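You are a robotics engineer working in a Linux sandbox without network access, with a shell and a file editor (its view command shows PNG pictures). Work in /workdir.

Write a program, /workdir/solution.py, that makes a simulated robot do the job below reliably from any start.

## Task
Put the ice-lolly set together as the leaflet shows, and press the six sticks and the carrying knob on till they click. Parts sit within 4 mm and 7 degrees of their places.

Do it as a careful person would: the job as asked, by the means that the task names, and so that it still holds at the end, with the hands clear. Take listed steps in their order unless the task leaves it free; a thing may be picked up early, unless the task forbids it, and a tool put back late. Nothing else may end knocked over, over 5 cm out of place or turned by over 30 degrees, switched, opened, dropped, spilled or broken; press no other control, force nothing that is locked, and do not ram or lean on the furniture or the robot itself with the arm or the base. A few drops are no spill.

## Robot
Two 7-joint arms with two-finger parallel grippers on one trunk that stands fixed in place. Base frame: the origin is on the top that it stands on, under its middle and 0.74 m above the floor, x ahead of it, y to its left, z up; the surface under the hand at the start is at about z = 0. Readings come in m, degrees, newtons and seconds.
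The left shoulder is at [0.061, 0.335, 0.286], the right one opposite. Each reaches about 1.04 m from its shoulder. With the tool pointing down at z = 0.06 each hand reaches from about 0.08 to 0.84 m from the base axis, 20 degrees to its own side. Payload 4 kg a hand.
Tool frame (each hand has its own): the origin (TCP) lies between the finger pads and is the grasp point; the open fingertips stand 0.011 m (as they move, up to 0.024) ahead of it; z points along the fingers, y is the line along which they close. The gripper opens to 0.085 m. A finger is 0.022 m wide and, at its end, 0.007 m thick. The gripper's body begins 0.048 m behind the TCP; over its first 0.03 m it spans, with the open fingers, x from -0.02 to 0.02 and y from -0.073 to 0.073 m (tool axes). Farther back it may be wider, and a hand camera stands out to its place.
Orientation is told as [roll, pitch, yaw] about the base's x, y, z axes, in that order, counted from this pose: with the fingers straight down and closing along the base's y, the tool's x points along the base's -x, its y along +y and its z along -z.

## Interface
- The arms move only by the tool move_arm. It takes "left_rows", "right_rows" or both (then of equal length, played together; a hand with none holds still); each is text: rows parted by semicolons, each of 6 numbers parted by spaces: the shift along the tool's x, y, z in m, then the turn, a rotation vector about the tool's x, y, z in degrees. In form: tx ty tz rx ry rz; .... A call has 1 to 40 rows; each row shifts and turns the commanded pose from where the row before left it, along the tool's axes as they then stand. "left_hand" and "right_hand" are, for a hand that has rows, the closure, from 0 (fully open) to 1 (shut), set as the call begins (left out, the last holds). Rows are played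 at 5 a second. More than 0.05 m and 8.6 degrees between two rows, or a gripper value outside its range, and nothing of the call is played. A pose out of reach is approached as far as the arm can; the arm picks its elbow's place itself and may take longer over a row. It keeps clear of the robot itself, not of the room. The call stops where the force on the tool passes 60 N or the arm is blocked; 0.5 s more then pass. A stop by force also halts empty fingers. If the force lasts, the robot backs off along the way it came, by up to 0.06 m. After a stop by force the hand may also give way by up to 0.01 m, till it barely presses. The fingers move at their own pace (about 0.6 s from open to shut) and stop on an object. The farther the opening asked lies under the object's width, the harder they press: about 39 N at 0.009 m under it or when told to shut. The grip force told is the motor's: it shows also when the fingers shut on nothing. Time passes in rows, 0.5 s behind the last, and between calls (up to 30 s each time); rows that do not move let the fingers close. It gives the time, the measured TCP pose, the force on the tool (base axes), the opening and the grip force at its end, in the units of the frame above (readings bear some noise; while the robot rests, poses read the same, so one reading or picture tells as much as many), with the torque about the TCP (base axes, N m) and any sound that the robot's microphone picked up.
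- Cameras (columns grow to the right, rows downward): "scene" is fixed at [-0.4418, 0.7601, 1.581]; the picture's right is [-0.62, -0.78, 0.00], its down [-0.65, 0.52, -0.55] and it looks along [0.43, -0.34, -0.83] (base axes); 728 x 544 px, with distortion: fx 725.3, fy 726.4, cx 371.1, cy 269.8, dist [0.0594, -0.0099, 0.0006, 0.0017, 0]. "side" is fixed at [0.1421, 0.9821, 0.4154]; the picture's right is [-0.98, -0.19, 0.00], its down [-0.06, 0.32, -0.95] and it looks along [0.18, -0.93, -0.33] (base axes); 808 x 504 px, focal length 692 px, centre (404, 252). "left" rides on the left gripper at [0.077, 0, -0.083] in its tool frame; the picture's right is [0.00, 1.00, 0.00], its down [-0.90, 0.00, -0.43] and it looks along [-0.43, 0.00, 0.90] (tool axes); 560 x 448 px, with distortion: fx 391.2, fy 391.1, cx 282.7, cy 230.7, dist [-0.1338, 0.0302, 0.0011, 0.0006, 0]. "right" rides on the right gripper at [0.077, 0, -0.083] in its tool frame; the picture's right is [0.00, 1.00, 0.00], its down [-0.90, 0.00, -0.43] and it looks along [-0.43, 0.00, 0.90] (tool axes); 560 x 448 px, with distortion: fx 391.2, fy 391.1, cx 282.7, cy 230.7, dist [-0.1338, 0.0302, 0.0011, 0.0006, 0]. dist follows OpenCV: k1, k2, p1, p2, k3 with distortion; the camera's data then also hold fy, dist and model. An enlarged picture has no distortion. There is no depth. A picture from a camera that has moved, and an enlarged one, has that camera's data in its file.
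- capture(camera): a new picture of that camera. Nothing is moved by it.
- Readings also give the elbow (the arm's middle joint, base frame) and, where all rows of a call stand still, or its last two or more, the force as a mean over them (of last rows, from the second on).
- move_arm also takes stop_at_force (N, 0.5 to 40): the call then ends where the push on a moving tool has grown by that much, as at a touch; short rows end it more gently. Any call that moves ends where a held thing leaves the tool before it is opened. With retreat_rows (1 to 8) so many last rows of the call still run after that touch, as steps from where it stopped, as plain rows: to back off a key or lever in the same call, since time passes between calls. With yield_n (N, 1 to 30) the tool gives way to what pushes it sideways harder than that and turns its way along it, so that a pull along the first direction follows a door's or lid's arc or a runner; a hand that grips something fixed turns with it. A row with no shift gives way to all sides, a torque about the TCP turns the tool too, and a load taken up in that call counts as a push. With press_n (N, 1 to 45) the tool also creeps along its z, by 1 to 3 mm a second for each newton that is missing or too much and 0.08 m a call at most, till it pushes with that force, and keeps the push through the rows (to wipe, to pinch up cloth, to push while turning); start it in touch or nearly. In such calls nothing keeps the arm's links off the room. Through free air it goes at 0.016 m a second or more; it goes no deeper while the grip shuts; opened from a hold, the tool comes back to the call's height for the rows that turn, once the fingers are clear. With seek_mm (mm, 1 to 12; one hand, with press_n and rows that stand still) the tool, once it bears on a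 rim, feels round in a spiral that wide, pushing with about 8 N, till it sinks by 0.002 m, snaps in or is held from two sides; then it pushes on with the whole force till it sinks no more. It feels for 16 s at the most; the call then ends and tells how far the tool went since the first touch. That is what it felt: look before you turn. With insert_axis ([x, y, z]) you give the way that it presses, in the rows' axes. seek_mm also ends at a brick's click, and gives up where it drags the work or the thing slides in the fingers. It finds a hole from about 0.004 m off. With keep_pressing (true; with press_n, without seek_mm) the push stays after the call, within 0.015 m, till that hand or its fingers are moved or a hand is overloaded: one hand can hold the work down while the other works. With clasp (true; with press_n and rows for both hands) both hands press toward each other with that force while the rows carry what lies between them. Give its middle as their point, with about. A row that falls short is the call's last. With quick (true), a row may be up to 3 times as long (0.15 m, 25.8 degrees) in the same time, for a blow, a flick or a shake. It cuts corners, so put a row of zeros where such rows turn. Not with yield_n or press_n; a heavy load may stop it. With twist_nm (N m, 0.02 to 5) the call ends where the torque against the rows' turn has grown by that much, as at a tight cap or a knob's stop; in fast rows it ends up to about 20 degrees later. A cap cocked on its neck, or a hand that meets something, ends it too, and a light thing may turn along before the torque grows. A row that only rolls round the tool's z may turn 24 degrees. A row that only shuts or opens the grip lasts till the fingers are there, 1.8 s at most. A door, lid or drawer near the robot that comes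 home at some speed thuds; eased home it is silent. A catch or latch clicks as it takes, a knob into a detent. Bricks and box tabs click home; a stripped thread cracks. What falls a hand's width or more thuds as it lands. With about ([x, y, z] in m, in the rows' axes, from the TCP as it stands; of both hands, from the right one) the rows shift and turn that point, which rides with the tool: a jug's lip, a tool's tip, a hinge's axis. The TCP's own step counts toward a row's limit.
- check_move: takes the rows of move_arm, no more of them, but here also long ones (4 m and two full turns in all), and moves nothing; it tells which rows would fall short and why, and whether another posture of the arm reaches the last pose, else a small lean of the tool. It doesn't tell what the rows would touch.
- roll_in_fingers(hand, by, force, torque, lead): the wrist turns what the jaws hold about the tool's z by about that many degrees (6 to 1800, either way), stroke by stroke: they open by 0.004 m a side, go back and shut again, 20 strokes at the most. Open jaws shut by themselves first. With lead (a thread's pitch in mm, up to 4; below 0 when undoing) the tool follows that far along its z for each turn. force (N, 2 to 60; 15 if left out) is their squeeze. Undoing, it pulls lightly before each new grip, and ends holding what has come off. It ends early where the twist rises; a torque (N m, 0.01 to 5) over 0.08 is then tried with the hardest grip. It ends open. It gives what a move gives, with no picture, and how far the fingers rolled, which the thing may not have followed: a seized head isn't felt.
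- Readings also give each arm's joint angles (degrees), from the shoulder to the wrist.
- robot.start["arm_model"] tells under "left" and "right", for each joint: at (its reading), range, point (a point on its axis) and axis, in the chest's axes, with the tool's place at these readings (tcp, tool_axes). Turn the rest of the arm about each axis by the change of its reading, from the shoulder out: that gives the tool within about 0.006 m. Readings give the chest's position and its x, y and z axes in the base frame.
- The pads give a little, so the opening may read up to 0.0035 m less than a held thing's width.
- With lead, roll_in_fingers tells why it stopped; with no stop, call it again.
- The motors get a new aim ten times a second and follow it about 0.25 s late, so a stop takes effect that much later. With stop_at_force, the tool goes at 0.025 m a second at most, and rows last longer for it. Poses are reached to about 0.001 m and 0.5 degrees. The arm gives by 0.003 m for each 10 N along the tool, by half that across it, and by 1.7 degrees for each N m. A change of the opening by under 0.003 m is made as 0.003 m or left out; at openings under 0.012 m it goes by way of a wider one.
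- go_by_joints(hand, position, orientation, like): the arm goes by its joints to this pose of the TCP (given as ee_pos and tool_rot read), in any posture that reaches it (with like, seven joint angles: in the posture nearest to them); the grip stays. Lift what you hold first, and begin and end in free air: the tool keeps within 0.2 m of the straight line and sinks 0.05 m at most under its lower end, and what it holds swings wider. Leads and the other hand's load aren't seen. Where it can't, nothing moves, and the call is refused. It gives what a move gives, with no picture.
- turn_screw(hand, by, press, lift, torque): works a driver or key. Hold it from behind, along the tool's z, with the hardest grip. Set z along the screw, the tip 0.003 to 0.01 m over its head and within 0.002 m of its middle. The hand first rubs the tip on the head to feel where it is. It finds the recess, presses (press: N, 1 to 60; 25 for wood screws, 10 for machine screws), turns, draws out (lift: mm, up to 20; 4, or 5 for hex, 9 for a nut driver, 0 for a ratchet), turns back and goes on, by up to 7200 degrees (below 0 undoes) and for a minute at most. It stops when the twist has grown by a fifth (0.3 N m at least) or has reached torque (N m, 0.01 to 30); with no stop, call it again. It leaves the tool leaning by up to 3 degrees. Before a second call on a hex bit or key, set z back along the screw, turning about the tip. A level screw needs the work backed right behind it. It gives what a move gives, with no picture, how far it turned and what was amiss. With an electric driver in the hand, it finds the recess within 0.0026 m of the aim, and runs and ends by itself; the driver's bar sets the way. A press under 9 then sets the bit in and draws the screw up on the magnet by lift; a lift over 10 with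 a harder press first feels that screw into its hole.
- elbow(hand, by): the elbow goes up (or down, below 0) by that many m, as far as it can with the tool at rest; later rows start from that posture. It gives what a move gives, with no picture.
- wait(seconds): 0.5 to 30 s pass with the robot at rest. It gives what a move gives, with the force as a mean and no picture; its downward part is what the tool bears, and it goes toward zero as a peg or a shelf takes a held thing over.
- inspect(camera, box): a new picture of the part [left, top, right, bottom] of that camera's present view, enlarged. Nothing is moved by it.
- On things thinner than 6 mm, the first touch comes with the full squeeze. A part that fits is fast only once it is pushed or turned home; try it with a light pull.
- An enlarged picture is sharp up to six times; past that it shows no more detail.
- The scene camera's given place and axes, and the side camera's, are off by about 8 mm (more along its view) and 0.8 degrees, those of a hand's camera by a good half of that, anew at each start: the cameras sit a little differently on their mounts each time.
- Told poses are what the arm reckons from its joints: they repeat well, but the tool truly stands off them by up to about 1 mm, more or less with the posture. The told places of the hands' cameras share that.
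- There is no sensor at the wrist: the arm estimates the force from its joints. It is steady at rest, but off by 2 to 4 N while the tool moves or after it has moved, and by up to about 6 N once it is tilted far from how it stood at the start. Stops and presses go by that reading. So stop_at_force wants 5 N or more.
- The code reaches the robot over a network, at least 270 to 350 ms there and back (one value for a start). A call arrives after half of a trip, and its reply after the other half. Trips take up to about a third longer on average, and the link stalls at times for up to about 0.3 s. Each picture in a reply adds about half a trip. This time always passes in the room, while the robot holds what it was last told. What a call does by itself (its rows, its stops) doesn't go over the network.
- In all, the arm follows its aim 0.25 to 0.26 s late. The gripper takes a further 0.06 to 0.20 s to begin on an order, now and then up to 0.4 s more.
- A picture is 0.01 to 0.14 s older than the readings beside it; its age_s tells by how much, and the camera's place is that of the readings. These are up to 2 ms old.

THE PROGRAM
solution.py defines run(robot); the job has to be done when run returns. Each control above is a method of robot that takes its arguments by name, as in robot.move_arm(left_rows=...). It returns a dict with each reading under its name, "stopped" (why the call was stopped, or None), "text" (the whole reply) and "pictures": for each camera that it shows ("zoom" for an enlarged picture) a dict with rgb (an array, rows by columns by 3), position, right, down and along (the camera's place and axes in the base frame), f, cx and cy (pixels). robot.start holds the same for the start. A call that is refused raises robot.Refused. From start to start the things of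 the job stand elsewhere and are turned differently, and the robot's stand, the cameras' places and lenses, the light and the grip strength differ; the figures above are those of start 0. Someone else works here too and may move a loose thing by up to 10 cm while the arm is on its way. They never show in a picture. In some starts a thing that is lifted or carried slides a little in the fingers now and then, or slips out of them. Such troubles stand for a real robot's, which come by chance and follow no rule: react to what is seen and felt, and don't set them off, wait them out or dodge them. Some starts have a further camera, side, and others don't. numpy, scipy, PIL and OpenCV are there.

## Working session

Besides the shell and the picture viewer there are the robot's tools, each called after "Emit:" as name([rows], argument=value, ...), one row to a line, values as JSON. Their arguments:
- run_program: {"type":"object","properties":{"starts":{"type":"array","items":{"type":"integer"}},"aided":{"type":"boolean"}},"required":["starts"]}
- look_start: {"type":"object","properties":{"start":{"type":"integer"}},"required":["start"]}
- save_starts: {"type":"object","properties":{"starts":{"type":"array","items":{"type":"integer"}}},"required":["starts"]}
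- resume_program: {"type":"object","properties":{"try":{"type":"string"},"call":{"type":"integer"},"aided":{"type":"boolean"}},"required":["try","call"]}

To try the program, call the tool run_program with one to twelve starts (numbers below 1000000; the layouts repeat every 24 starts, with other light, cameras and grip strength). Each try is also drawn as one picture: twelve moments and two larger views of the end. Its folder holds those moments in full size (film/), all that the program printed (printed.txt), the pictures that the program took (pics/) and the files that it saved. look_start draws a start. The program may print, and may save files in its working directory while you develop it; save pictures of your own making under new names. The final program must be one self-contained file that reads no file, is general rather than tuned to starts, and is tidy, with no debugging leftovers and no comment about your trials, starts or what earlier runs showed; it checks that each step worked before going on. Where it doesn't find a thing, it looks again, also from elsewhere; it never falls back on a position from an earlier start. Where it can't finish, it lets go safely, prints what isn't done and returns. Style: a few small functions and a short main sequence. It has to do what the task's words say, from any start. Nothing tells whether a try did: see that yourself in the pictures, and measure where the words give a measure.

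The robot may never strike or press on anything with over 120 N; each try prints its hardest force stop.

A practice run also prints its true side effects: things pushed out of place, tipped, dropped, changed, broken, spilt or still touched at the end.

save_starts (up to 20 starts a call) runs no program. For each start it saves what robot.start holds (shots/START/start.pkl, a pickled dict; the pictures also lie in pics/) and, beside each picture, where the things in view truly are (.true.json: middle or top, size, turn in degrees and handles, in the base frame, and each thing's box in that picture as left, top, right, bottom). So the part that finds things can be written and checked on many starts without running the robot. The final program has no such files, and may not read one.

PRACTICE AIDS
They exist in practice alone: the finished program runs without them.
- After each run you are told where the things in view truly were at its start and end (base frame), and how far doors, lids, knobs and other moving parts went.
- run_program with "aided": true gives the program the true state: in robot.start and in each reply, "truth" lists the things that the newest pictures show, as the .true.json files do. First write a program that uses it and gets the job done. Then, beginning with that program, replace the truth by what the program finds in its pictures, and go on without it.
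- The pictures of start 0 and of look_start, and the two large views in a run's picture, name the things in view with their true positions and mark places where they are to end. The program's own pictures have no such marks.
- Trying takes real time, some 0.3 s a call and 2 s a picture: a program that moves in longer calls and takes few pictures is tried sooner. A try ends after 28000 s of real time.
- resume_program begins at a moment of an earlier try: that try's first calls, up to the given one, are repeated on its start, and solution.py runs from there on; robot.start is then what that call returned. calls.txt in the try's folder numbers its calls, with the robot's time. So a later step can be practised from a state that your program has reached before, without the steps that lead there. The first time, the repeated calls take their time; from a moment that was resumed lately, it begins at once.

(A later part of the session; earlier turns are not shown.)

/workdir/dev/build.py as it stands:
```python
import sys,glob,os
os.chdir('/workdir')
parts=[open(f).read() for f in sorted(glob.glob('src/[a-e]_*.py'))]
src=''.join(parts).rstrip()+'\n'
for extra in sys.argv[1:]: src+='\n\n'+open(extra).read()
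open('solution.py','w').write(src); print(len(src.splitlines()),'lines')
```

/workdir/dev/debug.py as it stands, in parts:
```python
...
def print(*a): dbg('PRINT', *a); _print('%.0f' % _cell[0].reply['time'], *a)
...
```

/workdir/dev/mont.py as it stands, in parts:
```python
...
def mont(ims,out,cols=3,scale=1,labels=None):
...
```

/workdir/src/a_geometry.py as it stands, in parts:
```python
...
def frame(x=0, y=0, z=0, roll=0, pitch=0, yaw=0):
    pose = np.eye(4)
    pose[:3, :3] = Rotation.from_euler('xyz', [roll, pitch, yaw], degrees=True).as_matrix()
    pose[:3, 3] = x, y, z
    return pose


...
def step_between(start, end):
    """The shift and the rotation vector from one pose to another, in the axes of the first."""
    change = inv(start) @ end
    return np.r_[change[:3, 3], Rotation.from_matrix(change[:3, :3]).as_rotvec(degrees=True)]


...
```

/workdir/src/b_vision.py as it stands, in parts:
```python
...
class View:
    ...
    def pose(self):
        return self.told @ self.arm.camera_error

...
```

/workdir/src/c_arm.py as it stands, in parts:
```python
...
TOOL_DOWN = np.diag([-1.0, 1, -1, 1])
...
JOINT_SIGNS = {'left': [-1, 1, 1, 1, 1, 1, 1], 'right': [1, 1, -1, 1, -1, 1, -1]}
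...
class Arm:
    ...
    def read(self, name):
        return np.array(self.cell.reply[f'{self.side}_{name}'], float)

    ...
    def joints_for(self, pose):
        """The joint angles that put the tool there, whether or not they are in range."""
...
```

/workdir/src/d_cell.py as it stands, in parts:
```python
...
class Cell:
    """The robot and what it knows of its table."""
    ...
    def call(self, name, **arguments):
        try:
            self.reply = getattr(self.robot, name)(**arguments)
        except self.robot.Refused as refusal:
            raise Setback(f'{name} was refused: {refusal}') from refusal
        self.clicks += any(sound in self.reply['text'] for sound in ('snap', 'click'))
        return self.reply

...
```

View /workdir/runs/011_start18/film.png

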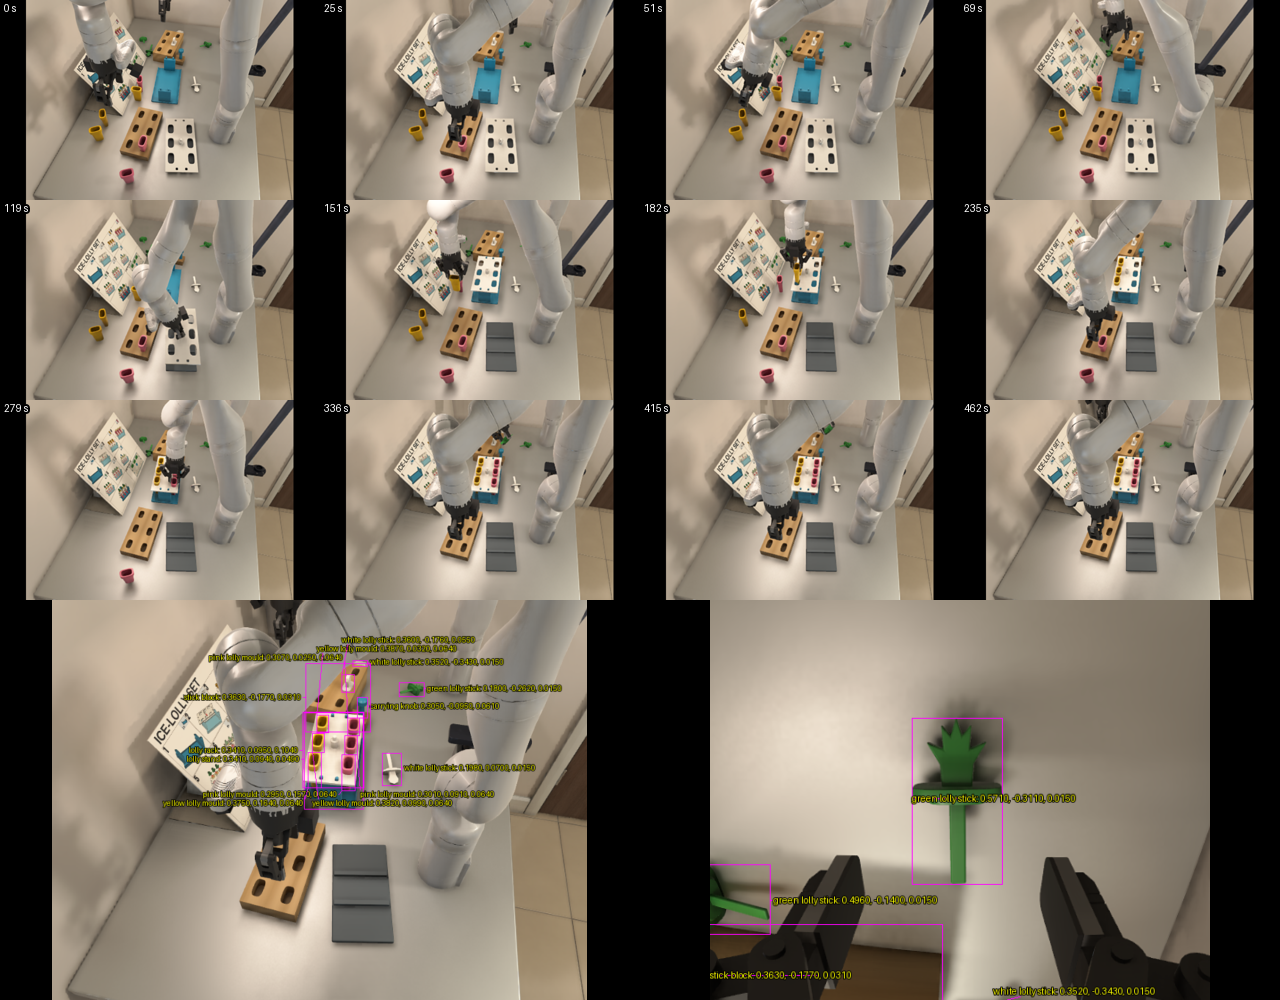

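```bash
cd /workdir; L(){ cut -c1-${4:-210} runs/011_start$1/log.txt | awk -v a=$2 -v b=$3 '$2>=a && $2<=b'; }; for s in 12 15 18 21; do L $s 0 12 400; done; grep -h "leant" runs/011_start*/log.txt | wc -l; grep -c "leant" runs/011_start*/log.txt; grep -h -o "room 0.*np.*" runs/011_start*/log.txt; grep -n "stops so far" runs/011_start20/log.txt | head -3 | cut -c1-500;  grep -n "stopped" runs/011_start20/log.txt | head -3 | cut -c1-500
```

```text
  0     0 room 0.0s (640, -500)
  1    10  . go_by_joints L 1  329.9 510.4 270.5 w85.1 F 2.0 1.7 0.6 q [-33,5,1,109,0,66,34] ey354 
  0     0 room 0.0s (640, -500)
  1    10  . go_by_joints L 1  330.1 510.3 270.0 w85.3 F 0.3 -0.9 -0.4 q [-29,5,5,109,0,67,35] ey353 
  0     0 room 0.0s (640, -500)
  1    10  . go_by_joints L 1  330.3 510.3 270.2 w85.0 F -0.2 -0.4 -1.1 q [-28,5,7,109,-1,66,35] ey351 
  0     0 room 0.0s (640, -500)
  1     5  . go_by_joints L 1  329.8 510.1 270.5 w85.2 F -0.5 -0.5 0.1 q [-37,5,-3,108,0,67,34] ey357 
52
runs/011_start12/log.txt:0
runs/011_start13/log.txt:0
runs/011_start14/log.txt:0
runs/011_start15/log.txt:0
runs/011_start16/log.txt:15
runs/011_start17/log.txt:0
runs/011_start18/log.txt:23
runs/011_start19/log.txt:0
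runs/011_start20/log.txt:14
runs/011_start21/log.txt:0
runs/011_start22/log.txt:0
runs/011_start23/log.txt:0
room 0.0s (np.int64(659), np.int64(-531))
room 0.1s (np.int64(655), np.int64(-533))
room 0.0s (np.int64(660), np.int64(-534))
room 0.0s (np.int64(702), np.int64(-583))
room 0.0s (np.int64(655), np.int64(-533))
room 0.0s (np.int64(705), np.int64(-581))
room 0.1s (np.int64(701), np.int64(-486))
room 0.0s (np.int64(654), np.int64(-533))
room 0.0s (np.int64(703), np.int64(-532))
room 0.0s (np.int64(701), np.int64(-533))
room 0.0s (np.int64(704), np.int64(-532))
room 0.0s (np.int64(701), np.int64(-531))
74: 56   140  .  L 1  442.9 84.4 325.9 w8.9 F 1.7 -0.8 0.5 q [17,22,-12,78,-8,83,0] ey290 the left forearm leant on something, up to 68 N | hardest press of base, trunk or arm so far: 57 N | stops so far: 1 | stopped in row 1 (left hand): the arm was blocked (forearm on something outside); the commanded pose is now the measured one
78: 57   142  . wait R 1 conds=0.5 328.8 -410.1 270.3 w85.2 F -1.0 0.5 0.9 q [-13,-1,4,115,0,66,16] ey-333 hardest press of base, trunk or arm so far: 57 N | stops so far: 1
79: 58   143  .  L 1  443.8 85.6 339.2 w8.9 F 1.5 -0.3 2.3 q [17,22,-12,76,-8,85,0] ey291 the left forearm leant on something, up to 61 N | hardest press of base, trunk or arm so far: 57 N | stops so far: 2, the hardest at 60 N | stopped in row 1 (left hand): the force on the tool passed its limit at 60 N (the readings are from after the stop); the commanded pose is now the measured one
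74: 56   140  .  L 1  442.9 84.4 325.9 w8.9 F 1.7 -0.8 0.5 q [17,22,-12,78,-8,83,0] ey290 the left forearm leant on something, up to 68 N | hardest press of base, trunk or arm so far: 57 N | stops so far: 1 | stopped in row 1 (left hand): the arm was blocked (forearm on something outside); the commanded pose is now the measured one
79: 58   143  .  L 1  443.8 85.6 339.2 w8.9 F 1.5 -0.3 2.3 q [17,22,-12,76,-8,85,0] ey291 the left forearm leant on something, up to 61 N | hardest press of base, trunk or arm so far: 57 N | stops so far: 2, the hardest at 60 N | stopped in row 1 (left hand): the force on the tool passed its limit at 60 N (the readings are from after the stop); the commanded pose is now the measured one
84: 60   146  .  L 1  438.1 88.4 339.1 w8.9 F 0.6 2.2 0.9 q [17,22,-12,76,-8,86,0] ey291 the left forearm leant on something, up to 50 N | hardest press of base, trunk or arm so far: 57 N | stops so far: 3, the hardest at 60 N | stopped in row 1 (left hand): the arm was blocked (forearm on something outside); the commanded pose is now the measured one
```

```bash
cd /workdir; L(){ cut -c1-${4:-210} runs/011_start$1/log.txt | awk -v a=$2 -v b=$3 '$2>=a && $2<=b'; }; L 14 250 263 170; echo; L 15 322 333 170; echo; L 19 395 411 170; echo; L 21 100 163 170; echo;  L 22 478 490 170
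```

```text
118   252  .  L 12 _hand=0 395.4 131.1 182.0 w85.1 F 1.8 -1.4 0.2 q [36,20,7,108,-3,53,-28] ey251 head pan, tilt: [4.8, 61.4]
119   252 refit pink mould v119 sup 0.71 d -0.3 -0.7 -0.6 -0.2 0.0 0.5 at 395.7 130.3 -1.2 0.0 0.0 90.8
120   254  .  L 2 _hand=0.26 395.6 129.8 131.2 w63.4 F 2.2 -0.5 0.7 q [36,24,7,112,-4,44,-28] ey232 head pan, tilt: [4.8, 61.4]
121   256  .  L 1 force=9 395.5 130.6 95.7 w63.4 F 1.1 -0.9 -0.8 q [35,28,6,115,-5,37,-27] ey220 head pan, tilt: [4.8, 61.4]
122   258  .  L 1 _hand=0.99 395.8 130.5 96.1 w48.8 F 0.9 -1.0 -0.8 q [35,28,6,115,-5,37,-27] ey220 head pan, tilt: [4.8, 61.4]
123   260  .  L 5  396.2 130.4 171.5 w48.8 F 1.9 -0.2 -2.2 q [35,20,7,109,-3,51,-28] ey249 head pan, tilt: [4.8, 61.4]
124   262  .  L 8  283.4 77.9 247.2 w38.0 F 1.2 -1.3 0.6 q [49,8,0,110,0,62,-49] ey291 head pan, tilt: [4.8, 61.4] | stopped in row 6 (left hand): the held thing left the
124   262    off 37.5 -7.8 -45.1 0.1 0.1 0.0
124   262 PRINT the left arm was stopped: stopped in row 6 (left hand): the held thing left the tool; the commanded pose is now the measured one

156   323  .  L 5  245.3 -285.0 100.1 w48.0 F 0.8 -0.1 -0.1 q [70,48,-4,75,0,45,10] ey41 
156   323 plan_handover 0.1s ('256.6 -0.6 226.5 88.4 52.9 149.5', 9.4)
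157   332  .  L 40  337.6 388.1 220.8 w0.0 F 0.4 0.1 1.1 q [-7,14,23,112,-17,72,60] ey348 heard: thud | stopped in row 31 (left hand): the held thing left the tool; the c
157   332    off -81.5 87.7 -378.6 67.1 -27.0 -51.2
157   332 PRINT the left arm was stopped: stopped in row 31 (left hand): the held thing left the tool; the commanded pose is now the measured one
158   333  . wait R 1 conds=0.5 328.9 -409.9 269.5 w85.3 F -0.1 0.3 0.6 q [31,-3,46,116,2,66,14] ey-345 

173   396  .  L 11 _hand=0.43 233.0 -288.2 121.7 w48.0 F 0.4 0.0 1.3 q [65,58,-25,52,22,75,43] ey12 
173   396    off -0.5 -0.9 2.5 -0.4 -0.5 -0.4
174   398  . elbow L 1 by=0.1 233.1 -288.2 121.8 w48.0 F -0.3 0.5 0.6 q [68,56,-17,52,15,74,46] ey9 
175   398 refit green stick v175 sup 0.45 d -0.1 -0.0 0.4 0.7 0.3 -0.0 at 259.1 -254.3 12.3 102.8 -0.0 141.7
176   400  .  L 2 _hand=0.72 233.0 -287.0 74.0 w23.2 F 0.3 0.0 0.7 q [67,58,-17,57,15,66,46] ey3 
177   402  .  L 1 force=9 232.8 -287.8 39.6 w23.2 F -0.6 0.2 1.6 q [67,61,-17,58,16,62,46] ey-6 
178   403  .  L 1 _hand=0.99 232.9 -287.9 40.4 w8.8 F -0.5 0.2 1.8 q [67,61,-17,58,16,62,46] ey-6 
179   405  .  L 5  232.8 -288.1 95.5 w0.0 F 0.4 0.2 1.4 q [67,57,-18,56,15,69,46] ey8 stopped in row 5 (left hand): the held thing left the tool; the commanded pose is no
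179   405    off -0.1 -0.1 19.9 0.0 0.0 -0.1
179   405 PRINT the left arm was stopped: stopped in row 5 (left hand): the held thing left the tool; the commanded pose is now the measured one
180   407  . wait R 1 conds=0.5 329.7 -409.7 268.8 w66.0 F -1.0 1.5 0.9 q [-16,-1,1,115,0,66,17] ey-334 
181   408  .  L 1 _hand=0.78 232.8 -288.2 95.5 w18.8 F 0.4 0.4 1.7 q [67,57,-18,56,15,69,46] ey8 
182   410  .  L 1  232.3 -287.6 134.7 w18.8 F 0.1 0.6 1.9 q [67,55,-18,53,15,74,47] ey16 
182   410 PRINT the left arm has no clear way

 39   107  .  R 13 _hand=0.44 456.3 -37.9 118.2 w48.0 F -0.6 0.1 0.7 q [20,42,-21,85,8,61,38] ey-241 
 40   107 refit green stick v40 sup 0.63 d 1.8 0.7 -0.6 0.3 -0.1 -0.3 at 433.6 -59.6 10.2 80.8 0.5 -101.8
 41   109  .  R 2 _hand=0.73 448.4 -38.7 68.8 w23.3 F -1.9 -0.1 -0.2 q [20,46,-20,89,9,54,37] ey-231 
 42   112  .  R 1 force=9 444.5 -37.2 41.9 w23.3 F 0.1 -0.1 0.9 q [21,48,-20,91,10,49,36] ey-225 stopped in row 1 (right hand): the force on the tool changed by as much a
 42   112    off 0.4 0.4 -7.6 -0.1 0.3 -0.1
 42   112 PRINT the fingers met something on their way to the green stick
 43   113  . wait R 1 conds=0.5 444.5 -37.5 41.9 w23.3 F -0.1 -0.7 0.4 q [21,48,-20,91,10,49,36] ey-225 
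 44   114  .  R 1  449.8 -39.2 81.8 w23.3 F -0.6 -0.2 -0.1 q [20,44,-21,89,9,54,37] ey-236 
 45   118  .  R 14  329.7 -409.5 270.6 w23.3 F -1.6 -0.4 0.3 q [-16,-1,1,115,0,66,17] ey-333 
 45   118 plan_picking 0.1s ('14', 'green stick', '288.9 -207.8 13.4 102.4 0.0 83.1', 'right', 48.5, 62.5, '293.8 -208.4 25.4 0.0 -13.4 173.1')
 45   118 plan_picking 0.5s ('35', 'green stick', '288.9 -207.8 13.4 102.4 0.0 83.1', 'left', 9, 23, '246.3 -202.6 40.3 0.0 -0.4 173.1')
 45   118 plan_picking 0.1s ('40', 'green stick', '123.9 -69.7 13.9 102.4 -0.2 4.8', 'left', 48.5, 62.5, '124.2 -74.5 25.7 -0.2 -13.4 94.9')
 45   118 plan_picking 0.1s ('21', 'green stick', '123.9 -69.7 13.9 102.4 -0.2 4.8', 'left', 8.8, 22.8, '148.1 -72.3 38.1 -12.4 0.2 -175.2')
 45   118 plan_picking 0.1s ('15', 'white stick', '279.8 -336.5 13.5 103.2 -0.1 149.9', 'right', 48.5, 62.5, '282.4 -332.1 25.5 -0.1 -14.2 -120.1')
 45   118 plan_picking 0.1s ('15', 'white stick', '279.8 -336.5 13.5 103.2 -0.1 149.9', 'right', 48.5, 62.5, '282.4 -332.1 25.5 -0.1 -14.2 -120.1')
 45   118 plan_picking 0.2s ('21', 'white stick', '487.8 -370.6 13.1 103.5 -0.4 -38.6', 'right', 48.5, 62.5, '484.4 -374.7 25.7 -0.4 -14.5 51.5')
 45   118 plan_picking 0.1s ('13', 'white stick', '487.8 -370.6 13.1 103.5 -0.4 -38.6', 'right', 8.8, 22.8, '503.2 -389.5 37.2 -13.5 0.4 141.4')
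 45   118 plan_picking 0.7s ('113', 'green stick', '433.6 -59.6 10.2 80.8 0.5 -101.8', 'left', 8.8, 16.8, '444.9 -25.1 31.4 -10.5 -29.1 -96.6')
 45   118 plan_picking 0.1s ('14', 'green stick', '433.6 -59.6 10.2 80.8 0.5 -101.8', 'left', 8.8, 22.8, '442.9 -37.3 34.5 9.2 -0.5 78.2')
 45   118 plan_picking 0.1s ('14', 'green stick', '433.6 -59.6 10.2 80.8 0.5 -101.8', 'left', 8.8, 22.8, '442.9 -37.3 34.5 9.2 -0.5 78.2')
 46   124  .  L 18 _hand=0.44 456.1 -40.8 118.1 w48.5 F 0.4 -0.2 0.0 q [25,52,-32,70,21,73,45] ey196 
 47   126  . elbow L 1 by=0.1 456.4 -40.7 118.5 w48.5 F 0.7 0.1 0.8 q [33,48,-15,70,7,70,55] ey163 
 48   126 refit green stick v48 sup 0.59 d -5.5 -0.3 0.5 -0.2 0.5 0.6 at 434.2 -54.2 10.1 80.7 -0.1 -101.3
 49   128  .  L 2 _hand=0.73 449.0 -32.4 68.5 w23.3 F 1.2 0.9 0.0 q [32,51,-15,76,7,62,55] ey161 
 50   131  .  L 1 force=9 442.8 -31.5 33.6 w23.3 F 1.5 0.1 1.7 q [33,53,-15,78,8,58,54] ey153 
 51   132  .  L 1 _hand=0.99 442.7 -31.5 34.1 w4.1 F 1.1 0.5 2.0 q [33,53,-15,78,8,58,54] ey153 
 52   134  .  L 5  443.2 -31.2 108.9 w4.1 F 1.3 -0.1 -0.3 q [32,47,-16,75,7,67,54] ey171 
 52   134 plan_putting_down 0.3s 195.2 561.4 37.6 -11.9 -0.0 -45.1
 53   143  .  L 35  194.1 560.4 72.3 w4.1 F -0.6 -1.5 0.9 q [-25,33,44,128,-27,42,-46] ey433 
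 54   144  . elbow L 1 by=0.1 194.3 560.8 72.1 w4.1 F 0.5 -1.9 0.3 q [-37,29,27,128,-15,38,-60] ey458 
 55   147  .  L 1 force=9 194.6 560.7 36.0 w4.1 F 1.4 -0.5 1.5 q [-40,34,24,129,-20,32,-56] ey490 
 56   148  .  L 1 _hand=0.78 194.7 560.8 36.2 w18.7 F 1.4 -0.4 1.7 q [-40,34,24,129,-20,32,-56] ey489 
 57   150  .  L 3  207.7 573.2 119.5 w18.7 F 1.4 -1.8 1.0 q [-35,24,29,122,-11,49,-64] ey432 
 57   150 plan_picking 0.4s ('17', 'rack', '226.0 331.4 18.0 0.0 0.0 89.4', 'left', 20, 34, '232.2 334.8 53.3 -0.0 -20.0 -150.6')
 58   154  .  L 17 _hand=0.31 256.7 349.2 133.7 w58.8 F 1.7 -0.5 -0.5 q [-14,18,0,129,-6,53,-10] ey366 
 59   154 refit rack v59 sup 0.76 d -0.2 0.1 -0.5 0.1 0.0 0.2 at 226.0 331.2 17.5 0.1 0.0 89.5
 60   157  .  L 2 _hand=0.6 243.3 341.0 85.3 w34.1 F 1.1 -0.4 1.7 q [-13,24,0,135,-8,40,-10] ey375 
 61   159  .  L 1 force=9 232.2 334.8 53.6 w34.1 F 1.1 -0.8 2.4 q [-14,30,-2,139,-10,31,-8] ey386 
 62   160  .  L 1 _hand=0.99 232.3 334.9 53.7 w19.7 F 1.3 -1.0 2.3 q [-14,29,-2,139,-10,31,-8] ey386 
 63   162  .  L 5  231.9 334.7 128.6 w0.0 F 1.4 -0.7 0.0 q [-13,15,-1,135,-8,49,-11] ey361 stopped in row 5 (left hand): the held thing left the tool; the commanded pose 
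 63   162 PRINT the left arm was stopped: stopped in row 5 (left hand): the held thing left the tool; the commanded pose is now the measured one
 64   163  . wait R 1 conds=0.5 330.2 -409.2 270.5 w23.3 F -1.6 -0.3 0.3 q [-16,-1,1,115,0,66,17] ey-333 

230   478  .  R 10 _hand=0 596.0 -273.4 110.5 w85.0 F 0.5 2.5 1.0 q [10,41,8,85,-7,53,44] ey-287 
231   478 refit white stick v231 sup 0.64 d 0.3 -0.5 0.6 0.1 0.0 -0.3 at 599.0 -269.0 13.1 103.6 0.2 -45.9
232   480  .  R 2 _hand=0.27 597.7 -271.2 59.5 w62.4 F 0.6 0.5 0.8 q [10,46,8,87,-9,47,46] ey-283 
233   482  .  R 1 force=9 597.0 -271.1 25.9 w62.4 F 0.0 1.3 -0.8 q [10,49,7,88,-9,43,46] ey-282 
234   484  .  R 1 _hand=0.99 597.0 -271.1 26.3 w48.8 F 0.2 1.4 -0.6 q [10,49,7,88,-9,43,46] ey-282 
235   486  .  R 5  597.0 -270.7 100.3 w48.8 F -1.4 1.1 0.4 q [10,42,8,85,-8,52,44] ey-286 
235   486 plan_handover 0.1s ('258.7 -19.2 229.6 72.1 -51.0 51.2', 9.4)
236   489  .  R 26  460.0 -376.0 236.1 w37.1 F -0.9 -0.3 1.2 q [5,17,15,101,-6,62,32] ey-326 heard: thud | stopped in row 6 (right hand): the held thing left the tool; th
236   489    off 90.5 -0.7 -399.6 -26.3 86.4 -90.4
236   489 PRINT the right arm was stopped: stopped in row 6 (right hand): the held thing left the tool; the commanded pose is now the measured one
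237   490  . wait R 1 conds=0.5 460.1 -375.9 236.1 w0.0 F -0.4 0.2 0.6 q [5,17,15,101,-6,63,32] ey-326 
```

```bash
cd /workdir; cat > dev/t_gbj.py <<'EOF'

def run(robot):
    cell = Cell(robot); R, L = cell.arms
    def go(arm, pose, tag):
        rot = Rotation.from_matrix((pose @ TOOL_DOWN)[:3, :3]); like = arm.joints_for(pose) * JOINT_SIGNS[arm.side]
        t = cell.reply['time']; q0 = arm.read('joint angles')
        try:
            r = cell.call('go_by_joints', hand=arm.side, position=(pose[:3, 3] / 1000).tolist(), orientation=rot.as_euler('xyz', degrees=True).tolist(), like=like.tolist())
            print(tag, 'dt %.1f' % (r['time'] - t), 'dq %.0f' % abs(arm.read('joint angles') - q0).max(), 'like', like.round(), 'got', arm.read('joint angles').round(), 'off', step_between(pose, arm.pose).round(1), [l for l in r['text'].splitlines() if not l.startswith(('left', 'right', 'time', 'chest'))])
        except Setback as e:
            print(tag, e)
    P = lambda x, y, z, r=0, p=0, yaw=180: frame(x, y, z, r, p, yaw) @ TOOL_DOWN
    cell.call('wait', seconds=0.5)
    go(L, L.home, 'Lhome'); go(R, R.home, 'Rhome')
    go(R, P(568, -240, 150, 0, 0, -65), 'pick')
    go(R, P(257.8, -18.7, 228.7, -72.3, 51.2, -128.9), 'offer')
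    go(R, P(568, -240, 150, 0, 0, 100), 'pick2')
    go(R, P(560, -240, 150, 0, 0, 100), 'small')
    go(R, P(560, -330, 40, 0, 0, 180), 'low1')
    go(R, P(200, -200, 40, 0, 0, 180), 'low2 across the block')
    go(R, P(200, -200, 170, 0, 0, 180), 'up')
    go(R, P(378, -200, 30, 0, 0, 180), 'into block')
    go(R, P(378, -200, 170, 0, 0, 180), 'up')
    go(R, P(378, -510, 170, 0, 0, 180), 'into wall')
    go(R, R.home, 'Rhome')
    go(L, P(443, 85, 360, 0, 0, 180), 'cabinet')
    go(L, P(233, -288, 120, 0, 0, 230), 'across')
    go(L, L.home, 'Lhome')
EOF
python3 dev/build.py dev/t_gbj.py
```

```text
1364 lines
```

Emit:
run_program(starts=[20])

```text
start 20: the program ran to its end; ended at 80 s after 17 calls; force stops 1, the hardest at 60 N; side effects: none; picture: runs/012_start20/film.png
truly, at the start (base frame, m): lolly stand middle [0.335, 0.07, 0.049], turned -90.0 degrees; lolly rack middle [0.211, 0.368, 0.037], turned -101.0 degrees; pink lolly mould middle [0.15, 0.166, 0.043], turned 3.0 degrees; pink lolly mould middle [0.214, 0.145, 0.043], turned -110.0 degrees; pink lolly mould middle [0.374, 0.533, 0.043], turned -119.0 degrees; yellow lolly mould middle [0.534, 0.451, 0.043], turned -121.0 degrees; yellow lolly mould middle [0.427, 0.408, 0.051], turned -88.0 degrees; yellow lolly mould middle [0.499, 0.352, 0.043], turned 119.0 degrees; white lolly stick middle [0.375, -0.2, 0.055], turned -90.0 degrees; white lolly stick middle [0.172, 0.026, 0.015], turned 82.0 degrees; white lolly stick middle [0.39, -0.38, 0.015], turned -130.0 degrees; green lolly stick middle [0.306, -0.39, 0.015], turned -108.0 degrees; green lolly stick middle [0.45, 0.017, 0.015], turned 154.0 degrees; green lolly stick middle [0.312, -0.203, 0.015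], turned 44.0 degrees; carrying knob middle [0.311, -0.125, 0.061], turned -90.0 degrees; mould block middle [0.398, 0.332, 0.018], turned -88.0 degrees
truly, at the end (base frame, m): lolly stand middle [0.335, 0.07, 0.049], turned -90.0 degrees; lolly rack middle [0.211, 0.368, 0.037], turned -101.0 degrees; pink lolly mould middle [0.15, 0.166, 0.043], turned 3.0 degrees; pink lolly mould middle [0.214, 0.145, 0.043], turned -110.0 degrees; pink lolly mould middle [0.374, 0.533, 0.043], turned -119.0 degrees; yellow lolly mould middle [0.534, 0.451, 0.043], turned -121.0 degrees; yellow lolly mould middle [0.427, 0.408, 0.051], turned -88.0 degrees; yellow lolly mould middle [0.499, 0.352, 0.043], turned 119.0 degrees; white lolly stick middle [0.373, -0.192, 0.055], turned -92.0 degrees; white lolly stick middle [0.172, 0.026, 0.015], turned 82.0 degrees; white lolly stick middle [0.39, -0.38, 0.015], turned -130.0 degrees; green lolly stick middle [0.306, -0.39, 0.015], turned -108.0 degrees; green lolly stick middle [0.45, 0.017, 0.015], turned 154.0 degrees; green lolly stick middle [0.31, -0.207, 0.015], turned 40.0 degrees; carrying knob middle [0.307, -0.195, 0.029], turned -11.0 degrees; mould block middle [0.398, 0.332, 0.018], turned -88.0 degrees
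  -0.  86.  -0.  58. 105.] got [  8.  36.  -3.  85.   2.  58. 103.] off [ 0.1 -0.  -0.2  0.1 -0.2 -0.1] []
offer dt 4.2 dq 63 like [ 10.  44.  -0. 118. -61.  87. 127.] got [  9.  44.  -2. 118. -61.  86. 127.] off [-0.3 -0.1 -0.2 -0.3 -0.1 -0.2] []
pick2 dt 11.9 dq 216 like [ 10.  36.  -0.  86.  -0.  58. -90.] got [ 10.  36.  -0.  85.   0.  58. -90.] off [ 0.  -0.2 -0.3 -0.2 -0.1 -0.1] []
small dt 1.1 dq 2 like [ 10.  35.  -0.  87.  -0.  57. -90.] got [ 10.  36.  -0.  87.   0.  58. -90.] off [ 0.1 -0.2  0.5 -0.2 -0.1 -0.2] []
low1 dt 5.6 dq 90 like [ 0. 44. -0. 95. -0. 41. -0.] got [-0. 44.  0. 95. -0. 41.  0.] off [ 0.  -0.2  0.2 -0.  -0.1 -0.1] []
low2 across the block go_by_joints was refused: it found no way there; nothing moved
up dt 3.5 dq 48 like [ 43.  -4.  -0. 140.  -0.  44. -43.] got [ 34.  -4.  -8. 140.  -1.  44. -41.] off [-0.4  0.3  0.   0.   0.  -0.1] []
into block dt 2.5 dq 29 like [ 22.  34.  -0. 126.  -0.  20. -22.] got [ 20.  26.  -4. 127.  -1.  27. -23.] off [-25.7 -10.7 -48.    2.3  -1.    0.7] ['stops so far: 1, the hardest at 60 N', 'stopped (right hand): the force on the tool passed its limit at 60 N (the readings are from after the stop); the commanded pose is now the measured one']
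up dt 2.1 dq 20 like [ 22.  15.  -0. 117.  -0.  48. -22.] got [ 22.  15.   0. 117.  -0.  48. -22.] off [ 0.3 -0.1  0.1  0.2  0.   0.3] ['stops so far: 1, the hardest at 60 N']
into wall dt 3.6 dq 47 like [-30.  18.  -0. 113.   0.  49.  30.] got [-24.  17.   0. 114.   1.  48.  25.] off [ 12.5 -28.6  -1.5  -0.9   0.2  -0.9] ['stops so far: 1, the hardest at 60 N']
Rhome dt 2.0 dq 18 like [-17.  -1.  -0. 115.   0.  66.  17.] got [-20.  -1.  -4. 115.  -0.  66.  17.] off [ 0.2 -0.1 -0.4 -0.   0.1  0.1] ['stops so far: 1, the hardest at 60 N']
cabinet dt 3.4 dq 48 like [ 33.  20.   0.  73.   0.  88. -33.] got [ 12.  15.  -1.  83.   0.  81. -14.] off [ 2.690e+01 -1.474e+02  2.450e+01 -1.000e-01  0.000e+00 -1.000e-01] ['the left forearm leant on something, up to 35 N', 'stops so far: 2, the hardest at 60 N', 'stopped (left hand): the arm was blocked; the commanded pose is now the measured one']
across dt 6.5 dq 110 like [  74.   55.    0.   54.    0.   72. -124.] got [  75.   55.    1.   53.   -1.   72. -124.] off [-0.   0.   0.1  0.1  0.1  0.2] ['stops so far: 2, the hardest at 60 N']
Lhome dt 9.0 dq 158 like [-34.   5.   0. 109.  -0.  66.  34.] got [-30.   5.   5. 109.  -1.  67.  34.] off [ 0.  -0.2  0.  -0.2 -0.1 -0.3] ['stops so far: 2, the hardest at 60 N']
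```

```bash
cd /workdir; L(){ cut -c1-${4:-210} runs/011_start$1/log.txt | awk -v a=$2 -v b=$3 '$2>=a && $2<=b' | grep -v "   off" | sed 's/ head pan.*//; s/ q \[.*\] ey[-0-9]*//'; }; L 14 263 420 | grep -E "find|PRINT" ; L 19 411 520 | grep -E "find|PRINT"; L 21 163 230 | grep -E "find|PRINT|refit rack" | head -5;  L 22 490 565 | grep -E "find|PRINT"; L 15 490 570 | grep -E "find|PRINT"; echo; L 13 515 735 | grep -vE " \. +[RL] [0-9]+  |wait|elbow"
```

```text
145   294 find pink mould 4s ['0.63 390.4 120.1 8.4 86.4 0.9 151.5']
184   413 PRINT the left arm has no clear way
204   450 find green stick 4s ['0.46 258.3 -255.6 12.7 102.6 0.3 141.8']
204   450 PRINT the left arm has no clear way
 84   193 find rack 3s ['0.72 228.6 327.8 18.0 0.0 0.0 86.7']
 87   213 refit rack v87 sup 0.76 d 0.2 0.1 -0.4 0.0 -0.0 -0.0 at 228.5 327.9 17.6 0.0 -0.0 86.7
257   520 find white stick 7s ['0.27 278.1 397.8 13.0 103.0 0.2 88.1']
274   563 PRINT no white stick can be taken hold of
268   565 find green stick 6s []
268   565 PRINT no green stick was found

239   516  .  R 9 _hand=0 538.9 -261.0 110.6 w84.6 F 0.1 -0.6 0.8 
240   516 refit white stick v240 sup 0.28 d -1.4 -1.0 2.1 0.9 -6.6 -1.5 at 537.8 -264.2 12.4 78.8 0.2 128.3
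241   518  .  R 2 _hand=0.27 540.6 -260.9 60.2 w62.8 F 0.5 -1.4 0.2 
242   520  .  R 1 force=9 540.0 -263.2 25.0 w62.8 F 1.8 -0.7 0.7 
243   522  .  R 1 _hand=0.99 540.1 -263.2 25.5 w48.4 F 1.7 -0.6 0.8 
244   524 PRINT the white stick cannot be passed to the other hand as it is held
246   526 plan_putting_down 1.5s 537.2 -263.7 26.1 0.1 -1.9 -135.0
248   531  .  R 1 force=9 537.6 -263.4 25.6 w48.8 F 0.1 -0.1 1.5 
249   533  .  R 1 _hand=0.26 537.3 -263.3 25.6 w62.8 F 0.3 0.0 1.3 
250   534 plan_picking 0.4s ('11', 'white stick', '535.2 -264.8 13.0 78.0 0.0 135.0', 'right', 48.5, 62.5, '536.9 -263.1 25.7 -0.0 2.0 45.0')
251   541  .  R 28 _hand=0 538.6 -260.7 109.9 w84.6 F 0.6 -0.3 1.1 
253   544 refit white stick v253 sup 0.37 d -0.6 -0.7 4.9 -0.1 -2.0 -0.3 at 539.1 -261.8 13.2 77.9 -0.1 133.0
254   546  .  R 2 _hand=0.27 542.3 -259.4 61.0 w62.8 F 0.0 -0.8 0.5 
255   548  .  R 1 force=9 541.4 -260.5 25.2 w62.8 F -0.2 -1.4 1.1 
256   550  .  R 1 _hand=0.99 541.4 -260.5 25.3 w48.8 F -0.2 -1.5 1.1 
257   552 plan_handover 0.2s ('254.4 -15.4 235.2 24.3 -33.6 75.9', 9.4)
259   559  .  L 12 _hand=0.42 281.2 65.0 309.3 w49.5 F 0.1 0.3 1.5 
261   559 refit white stick v260 sup 0.27 d -0.9 0.9 -3.5 0.3 0.1 -0.0 at 251.0 -13.0 222.9 40.1 -19.7 -179.9
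261   559 check_hold 0.5s 5.8 -0.3 12.1 -76.4 0.1 -90.2
262   562  .  L 2 _hand=0.72 268.1 30.6 271.3 w23.8 F 0.9 0.5 1.8 
263   564  .  L 1 force=9 265.4 22.4 261.4 w24.2 F 0.4 1.9 1.1 stopped in row 1 (left hand): the force on the tool changed by as much as was asked; the commanded pose now lies on
263   564 PRINT the fingers met something on their way to the white stick
267   571 plan_handover 0.3s ('254.3 -12.5 237.5 24.5 -33.8 75.7', 9.4)
269   576  .  L 12 _hand=0.42 278.9 64.8 309.6 w49.9 F 1.2 0.8 2.6 
271   576 refit white stick v270 sup 0.28 d 0.1 -0.3 1.6 8.6 -0.6 -0.1 at 250.4 -9.0 225.5 48.7 -20.2 179.5
271   576 check_hold 0.5s 4.2 -0.3 12.1 -85.0 0.1 -89.5
272   579  .  L 2 _hand=0.72 266.8 42.4 267.0 w23.8 F -0.8 0.5 1.8 
273   581  .  L 1 force=9 263.9 30.5 258.2 w24.2 F 3.0 0.1 2.4 stopped in row 1 (left hand): the force on the tool changed by as much as was asked; the commanded pose now lies o
273   581 PRINT the fingers met something on their way to the white stick
277   588 plan_putting_down 0.4s 519.9 -270.3 25.4 0.0 -7.0 -179.5
279   596  .  R 1 force=9 520.2 -270.1 26.4 w48.8 F 0.8 -0.5 1.8 stopped in row 1 (right hand): the force on the tool changed by as much as was asked; the commanded pose now lies
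280   597  .  R 1 _hand=0.26 520.2 -270.1 26.3 w62.8 F 1.0 -0.4 1.1 
281   598 plan_picking 0.2s ('5', 'white stick', '522.7 -270.0 13.0 78.0 0.0 -90.0', 'right', 48.5, 62.5, '520.3 -270.0 25.7 -0.0 2.0 180.0')
282   600  .  R 3 _hand=0 517.5 -269.6 111.1 w84.6 F 0.2 -1.8 0.0 
283   600 refit white stick v283 sup 0.35 d 0.4 -0.8 4.6 -0.1 0.6 0.1 at 518.0 -270.4 13.2 77.9 0.0 -89.4
284   602  .  R 2 _hand=0.27 514.6 -270.8 60.9 w62.8 F 0.8 -1.7 1.5 
285   605  .  R 1 force=9 515.0 -270.3 25.2 w62.8 F 0.5 -0.8 1.0 
286   607  .  R 1 _hand=0.99 514.9 -270.3 25.5 w48.8 F 0.4 -0.8 1.0 
287   609 plan_handover 0.2s ('254.1 -15.2 235.9 24.1 -33.3 76.5', 9.4)
289   616  .  L 12 _hand=0.42 280.8 66.0 310.6 w49.9 F 1.7 -0.1 1.0 
291   616 refit white stick v290 sup 0.29 d -0.4 -0.1 -0.4 -9.0 -1.3 -0.7 at 251.5 -9.7 224.6 31.4 -20.6 178.7
291   616 check_hold 0.4s 3.0 -0.2 12.7 -66.6 0.4 -88.3
292   619  .  L 2 _hand=0.72 273.1 24.4 277.4 w24.2 F 2.8 1.3 -0.7 
293   621  .  L 1 force=9 269.0 15.9 265.6 w23.8 F 1.2 1.0 3.3 stopped in row 1 (left hand): the force on the tool changed by as much as was asked; the commanded pose now lies on
293   621 PRINT the fingers met something on their way to the white stick
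297   628 PRINT the white stick cannot be passed to the other hand as it is held
299   631 plan_putting_down 0.5s 530.2 -282.7 24.8 0.7 11.4 -88.3
302   641  .  R 1 force=9 530.5 -281.9 26.4 w48.8 F -0.5 -0.1 6.8 
303   643  .  R 1 _hand=0.26 530.6 -282.2 26.4 w63.2 F 0.9 -1.6 0.5 
304   645 plan_picking 0.2s ('7', 'white stick', '530.0 -277.3 13.0 78.0 0.0 0.0', 'right', 48.5, 62.5, '530.0 -279.7 25.7 0.0 2.0 -90.0')
305   646  .  R 3 _hand=0 529.6 -283.0 110.1 w85.0 F -0.4 -0.7 -0.7 
306   646 refit white stick v306 sup 0.38 d 1.5 0.0 0.0 0.2 0.2 0.1 at 531.5 -277.3 13.0 78.2 -0.0 0.2
307   648  .  R 2 _hand=0.27 531.3 -280.4 60.7 w63.2 F 0.1 -1.4 1.2 
308   651  .  R 1 force=9 531.1 -280.3 25.4 w63.2 F 0.5 -1.2 0.9 
309   653  .  R 1 _hand=0.99 531.5 -280.1 25.7 w48.8 F 0.7 -1.2 0.9 
310   655 plan_handover 0.1s ('254.0 -15.7 236.0 24.1 -33.6 76.4', 9.4)
312   665  .  L 12 _hand=0.42 280.8 65.5 308.8 w49.9 F 1.2 1.4 1.3 
314   665 refit white stick v313 sup 0.27 d 0.1 0.4 -1.0 2.3 -0.5 0.1 at 249.6 -11.2 223.9 42.1 -20.5 180.0
314   665 check_hold 0.5s 3.4 0.1 12.6 -78.2 -0.1 -89.3
315   668  .  L 2 _hand=0.72 267.8 34.3 270.8 w24.2 F 2.2 0.0 0.8 
316   670  .  L 1 force=9 263.4 23.5 259.6 w24.2 F 2.5 1.0 0.5 stopped in row 1 (left hand): the force on the tool changed by as much as was asked; the commanded pose now lies on 
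316   670 PRINT the fingers met something on their way to the white stick
320   677 plan_putting_down 0.3s 519.3 -270.0 25.6 -0.1 -0.2 -179.3
322   684  .  R 1 force=9 519.5 -269.5 25.7 w48.8 F -0.4 -1.1 5.1 
323   685  .  R 1 _hand=0.26 519.3 -269.6 25.6 w62.8 F 0.7 -0.9 0.6 
324   687 plan_picking 0.8s ('22', 'white stick', '522.7 -270.0 13.0 78.0 0.0 -90.0', 'right', 9, 23, '543.5 -270.0 26.9 -0.0 2.0 180.0')
325   689  .  R 2 _hand=0.43 541.1 -269.9 111.3 w48.0 F 0.1 -0.5 -0.4 
326   689 refit white stick v326 sup 0.36 d -0.8 -0.1 0.7 0.3 0.3 0.3 at 521.9 -269.2 13.0 78.3 -0.2 -89.6
327   691  .  R 2 _hand=0.72 540.6 -269.1 61.9 w24.2 F 0.5 -1.8 1.0 
328   694  .  R 1 force=9 543.0 -269.1 26.8 w24.2 F 0.6 -0.7 1.0 
329   695  .  R 1 _hand=0.99 543.2 -269.1 27.2 w9.0 F 0.6 -0.7 1.1 
330   697 plan_handover 0.3s ('249.2 -35.5 223.1 24.4 -33.3 76.0', 9.4)
332   705  .  L 12 _hand=0.42 276.7 65.2 307.7 w49.9 F 2.7 0.8 0.4 
334   705 refit white stick v333 sup 0.36 d 0.2 0.4 -0.2 3.0 0.4 0.1 at 248.8 -10.6 223.8 43.1 -19.4 -179.9
334   705 check_hold 0.3s -21.6 0.1 12.9 -78.9 0.2 -90.5
335   708  .  L 2 _hand=0.72 265.7 35.3 270.1 w24.2 F 1.0 1.4 1.5 
336   710  .  L 1 force=9 261.3 24.9 258.6 w24.2 F 0.3 2.3 1.2 stopped in row 1 (left hand): the force on the tool changed by as much as was asked; the commanded pose now lies o
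336   710 PRINT the fingers met something on their way to the white stick
340   717 plan_handover 0.7s ('256.2 -33.2 217.5 51.4 -39.3 79.9', 9.4)
342   723  .  L 12 _hand=0.42 282.2 65.1 310.9 w49.9 F 1.5 0.9 0.6 
344   723 refit white stick v343 sup 0.33 d -0.2 -0.6 0.8 2.8 0.1 -0.4 at 250.7 -9.2 226.4 29.2 -36.2 -151.9
344   723 check_hold 0.2s -22.5 -0.0 13.3 -81.7 0.6 -90.5
345   726  .  L 2 _hand=0.72 266.4 36.2 274.0 w24.2 F 3.0 3.3 1.6 
346   728  .  L 1 force=9 263.1 25.8 261.7 w24.2 F 3.6 2.1 1.6 stopped in row 1 (left hand): the force on the tool changed by as much as was asked; the commanded pose now lies o
346   728 PRINT the fingers met something on their way to the white stick
350   735 plan_handover 0.2s ('255.5 -34.0 216.2 53.7 -41.0 77.0', 9.4)
```

```bash
cd /workdir; cat dev/mont.py; cat > dev/mo.py <<'EOF'
import sys,glob,cv2
sys.path.insert(0,'/workdir/dev')
from mont import mont
# mo.py run:start:n ...
ims=[];lab=[]
for a in sys.argv[1:]:
    r,s,n=a.split(':')
    for f in sorted(glob.glob('/workdir/runs/%03d_start%s/o%03d_*.jpg'%(int(r),s,int(n))))[:2]:
        ims.append(cv2.imread(f)[...,::-1].copy()); lab.append(s+' '+f.split('/')[-1][:-4])
mont(ims,'/workdir/v/a.png',3 if len(ims)>4 else 2,labels=lab)
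EOF
python3 dev/mo.py 11:13:283 11:13:290 11:13:291 11:13:333 11:13:334 11:13:326; L(){ cut -c1-${4:-210} runs/011_start$1/log.txt | awk -v a=$2 -v b=$3 '$2>=a && $2<=b' | grep -v "   off" | sed 's/ head pan.*//; s/ q \[.*\] ey[-0-9]*//'; }; L 13 80 140 | grep -vE " \. +[RL] [0-9]+  |wait|elbow|plan_pick"; L 13 735 800 | grep -vE " \. |plan_pick"
```

```text
import sys,pickle,numpy as np
from PIL import Image,ImageDraw
def mont(ims,out,cols=3,scale=1,labels=None):
    ims=[Image.fromarray(i) if isinstance(i,np.ndarray) else i for i in ims]
    ims=[i.resize((int(i.width*scale),int(i.height*scale)),Image.LANCZOS) if scale!=1 else i for i in ims]
    w=max(i.width for i in ims);h=max(i.height for i in ims)
    W=Image.new('RGB',(w*min(cols,len(ims)),h*((len(ims)+cols-1)//cols)))
    for k,i in enumerate(ims):
        W.paste(i,((k%cols)*w,(k//cols)*h))
        if labels: ImageDraw.Draw(W).text(((k%cols)*w+3,(k//cols)*h+3),str(labels[k]),fill=(255,255,0))
    W.save(out)
def P(r): return list(r['pictures'].values())[0]
 39   111  .  R 14 _hand=0.44 381.2 -23.8 123.3 w48.4 F -0.1 -0.3 1.7 
 40   111 refit white stick v40 sup 0.58 d -0.8 -1.0 -0.4 0.9 0.7 -1.0 at 390.8 -55.9 15.0 103.2 0.3 -115.8
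 41   113  .  R 2 _hand=0.73 389.6 -29.2 72.8 w23.0 F 0.6 -1.7 1.3 
 42   116  .  R 1 force=9 396.8 -32.4 39.6 w23.0 F 0.0 -1.5 1.6 
 43   117  .  R 1 _hand=0.99 397.0 -32.3 40.1 w3.9 F 1.3 -0.7 3.5 
 44   119 plan_putting_down 0.2s 547.7 -286.3 37.5 -11.9 0.2 134.9
 46   127  .  R 1 force=9 548.0 -286.2 39.9 w3.9 F -0.7 -1.1 6.3 
 47   129  .  R 1 _hand=0.78 547.9 -286.1 39.9 w17.9 F 0.9 -0.8 0.6 
 50   135  .  L 7 _hand=0.31 242.8 329.6 133.4 w59.3 F 2.8 2.2 0.3 
 51   135 refit rack v51 sup 0.76 d 0.6 0.3 0.5 -0.0 0.1 0.1 at 206.6 329.6 18.5 -0.0 0.1 91.1
 52   138  .  L 2 _hand=0.6 225.1 330.8 86.3 w34.3 F 0.8 1.3 -1.2 
 53   140  .  L 1 force=9 214.3 329.4 54.9 w34.3 F 3.2 0.1 1.3 
350   735 plan_handover 0.2s ('255.5 -34.0 216.2 53.7 -41.0 77.0', 9.4)
354   740 refit white stick v353 sup 0.37 d 0.1 0.2 -1.4 8.0 0.1 -0.1 at 249.1 -11.2 223.3 34.5 -36.8 -151.5
354   740 check_hold 0.3s -21.0 -0.0 13.3 -89.7 0.7 -90.6
362   758 refit white stick v362 sup 0.42 d 0.3 1.6 -1.8 1.0 -1.4 -1.5 at 242.6 71.2 171.1 1.1 -1.5 88.5
362   758 check_hold 0.1s -0.1 0.2 35.4 -0.3 -1.3 1.5
362   758 refit rack v362 sup 0.29 d -0.1 0.0 -0.0 0.0 0.0 0.1 at 284.1 70.3 84.7 -0.0 -0.0 -90.0
362   758 target 0.1s -0.1 0.7 0.0 -0.0 -0.0 -0.3
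364   760 refit white stick v364 sup 0.38 d 0.6 -0.0 0.3 0.2 -0.1 0.2 at 244.8 70.5 172.3 0.2 -0.1 89.7
364   760 check_hold 0.2s -0.6 0.2 35.1 -0.5 -1.5 1.3
364   760 refit rack v364 sup 0.32 d -0.2 0.1 0.0 0.0 -0.0 0.0 at 284.2 70.5 84.8 -0.0 -0.0 -90.0
364   760 target 0.2s -0.1 0.6 0.0 -0.0 -0.0 -0.1
372   776 refit rack v372 sup 0.40 d 0.1 0.7 0.0 0.0 -0.0 -0.1 at 285.0 70.5 84.8 -0.0 -0.0 -90.1
372   776 refit white stick v372 sup 0.46 d 0.3 0.9 -0.1 0.0 0.2 1.0 at 245.8 70.2 106.7 0.0 0.2 -89.1
375   784 refit white stick v375 sup 0.46 d -0.1 -0.3 0.3 -0.5 0.2 -0.9 at 325.3 -200.1 61.8 -0.3 0.1 90.1
381   796 refit white stick v381 sup 0.34 d 0.3 -0.2 0.5 0.2 0.2 -0.1 at 246.6 136.9 171.6 -0.0 0.6 89.4
381   796 check_hold 0.2s 0.5 0.4 32.3 -0.2 0.4 -179.9
381   796 refit rack v381 sup 0.52 d 0.9 1.2 -0.0 -0.0 -0.0 -0.2 at 286.2 69.5 84.7 -0.0 -0.0 -90.3
381   796 target 0.2s 0.1 0.2 -0.0 -0.0 0.0 0.1
```

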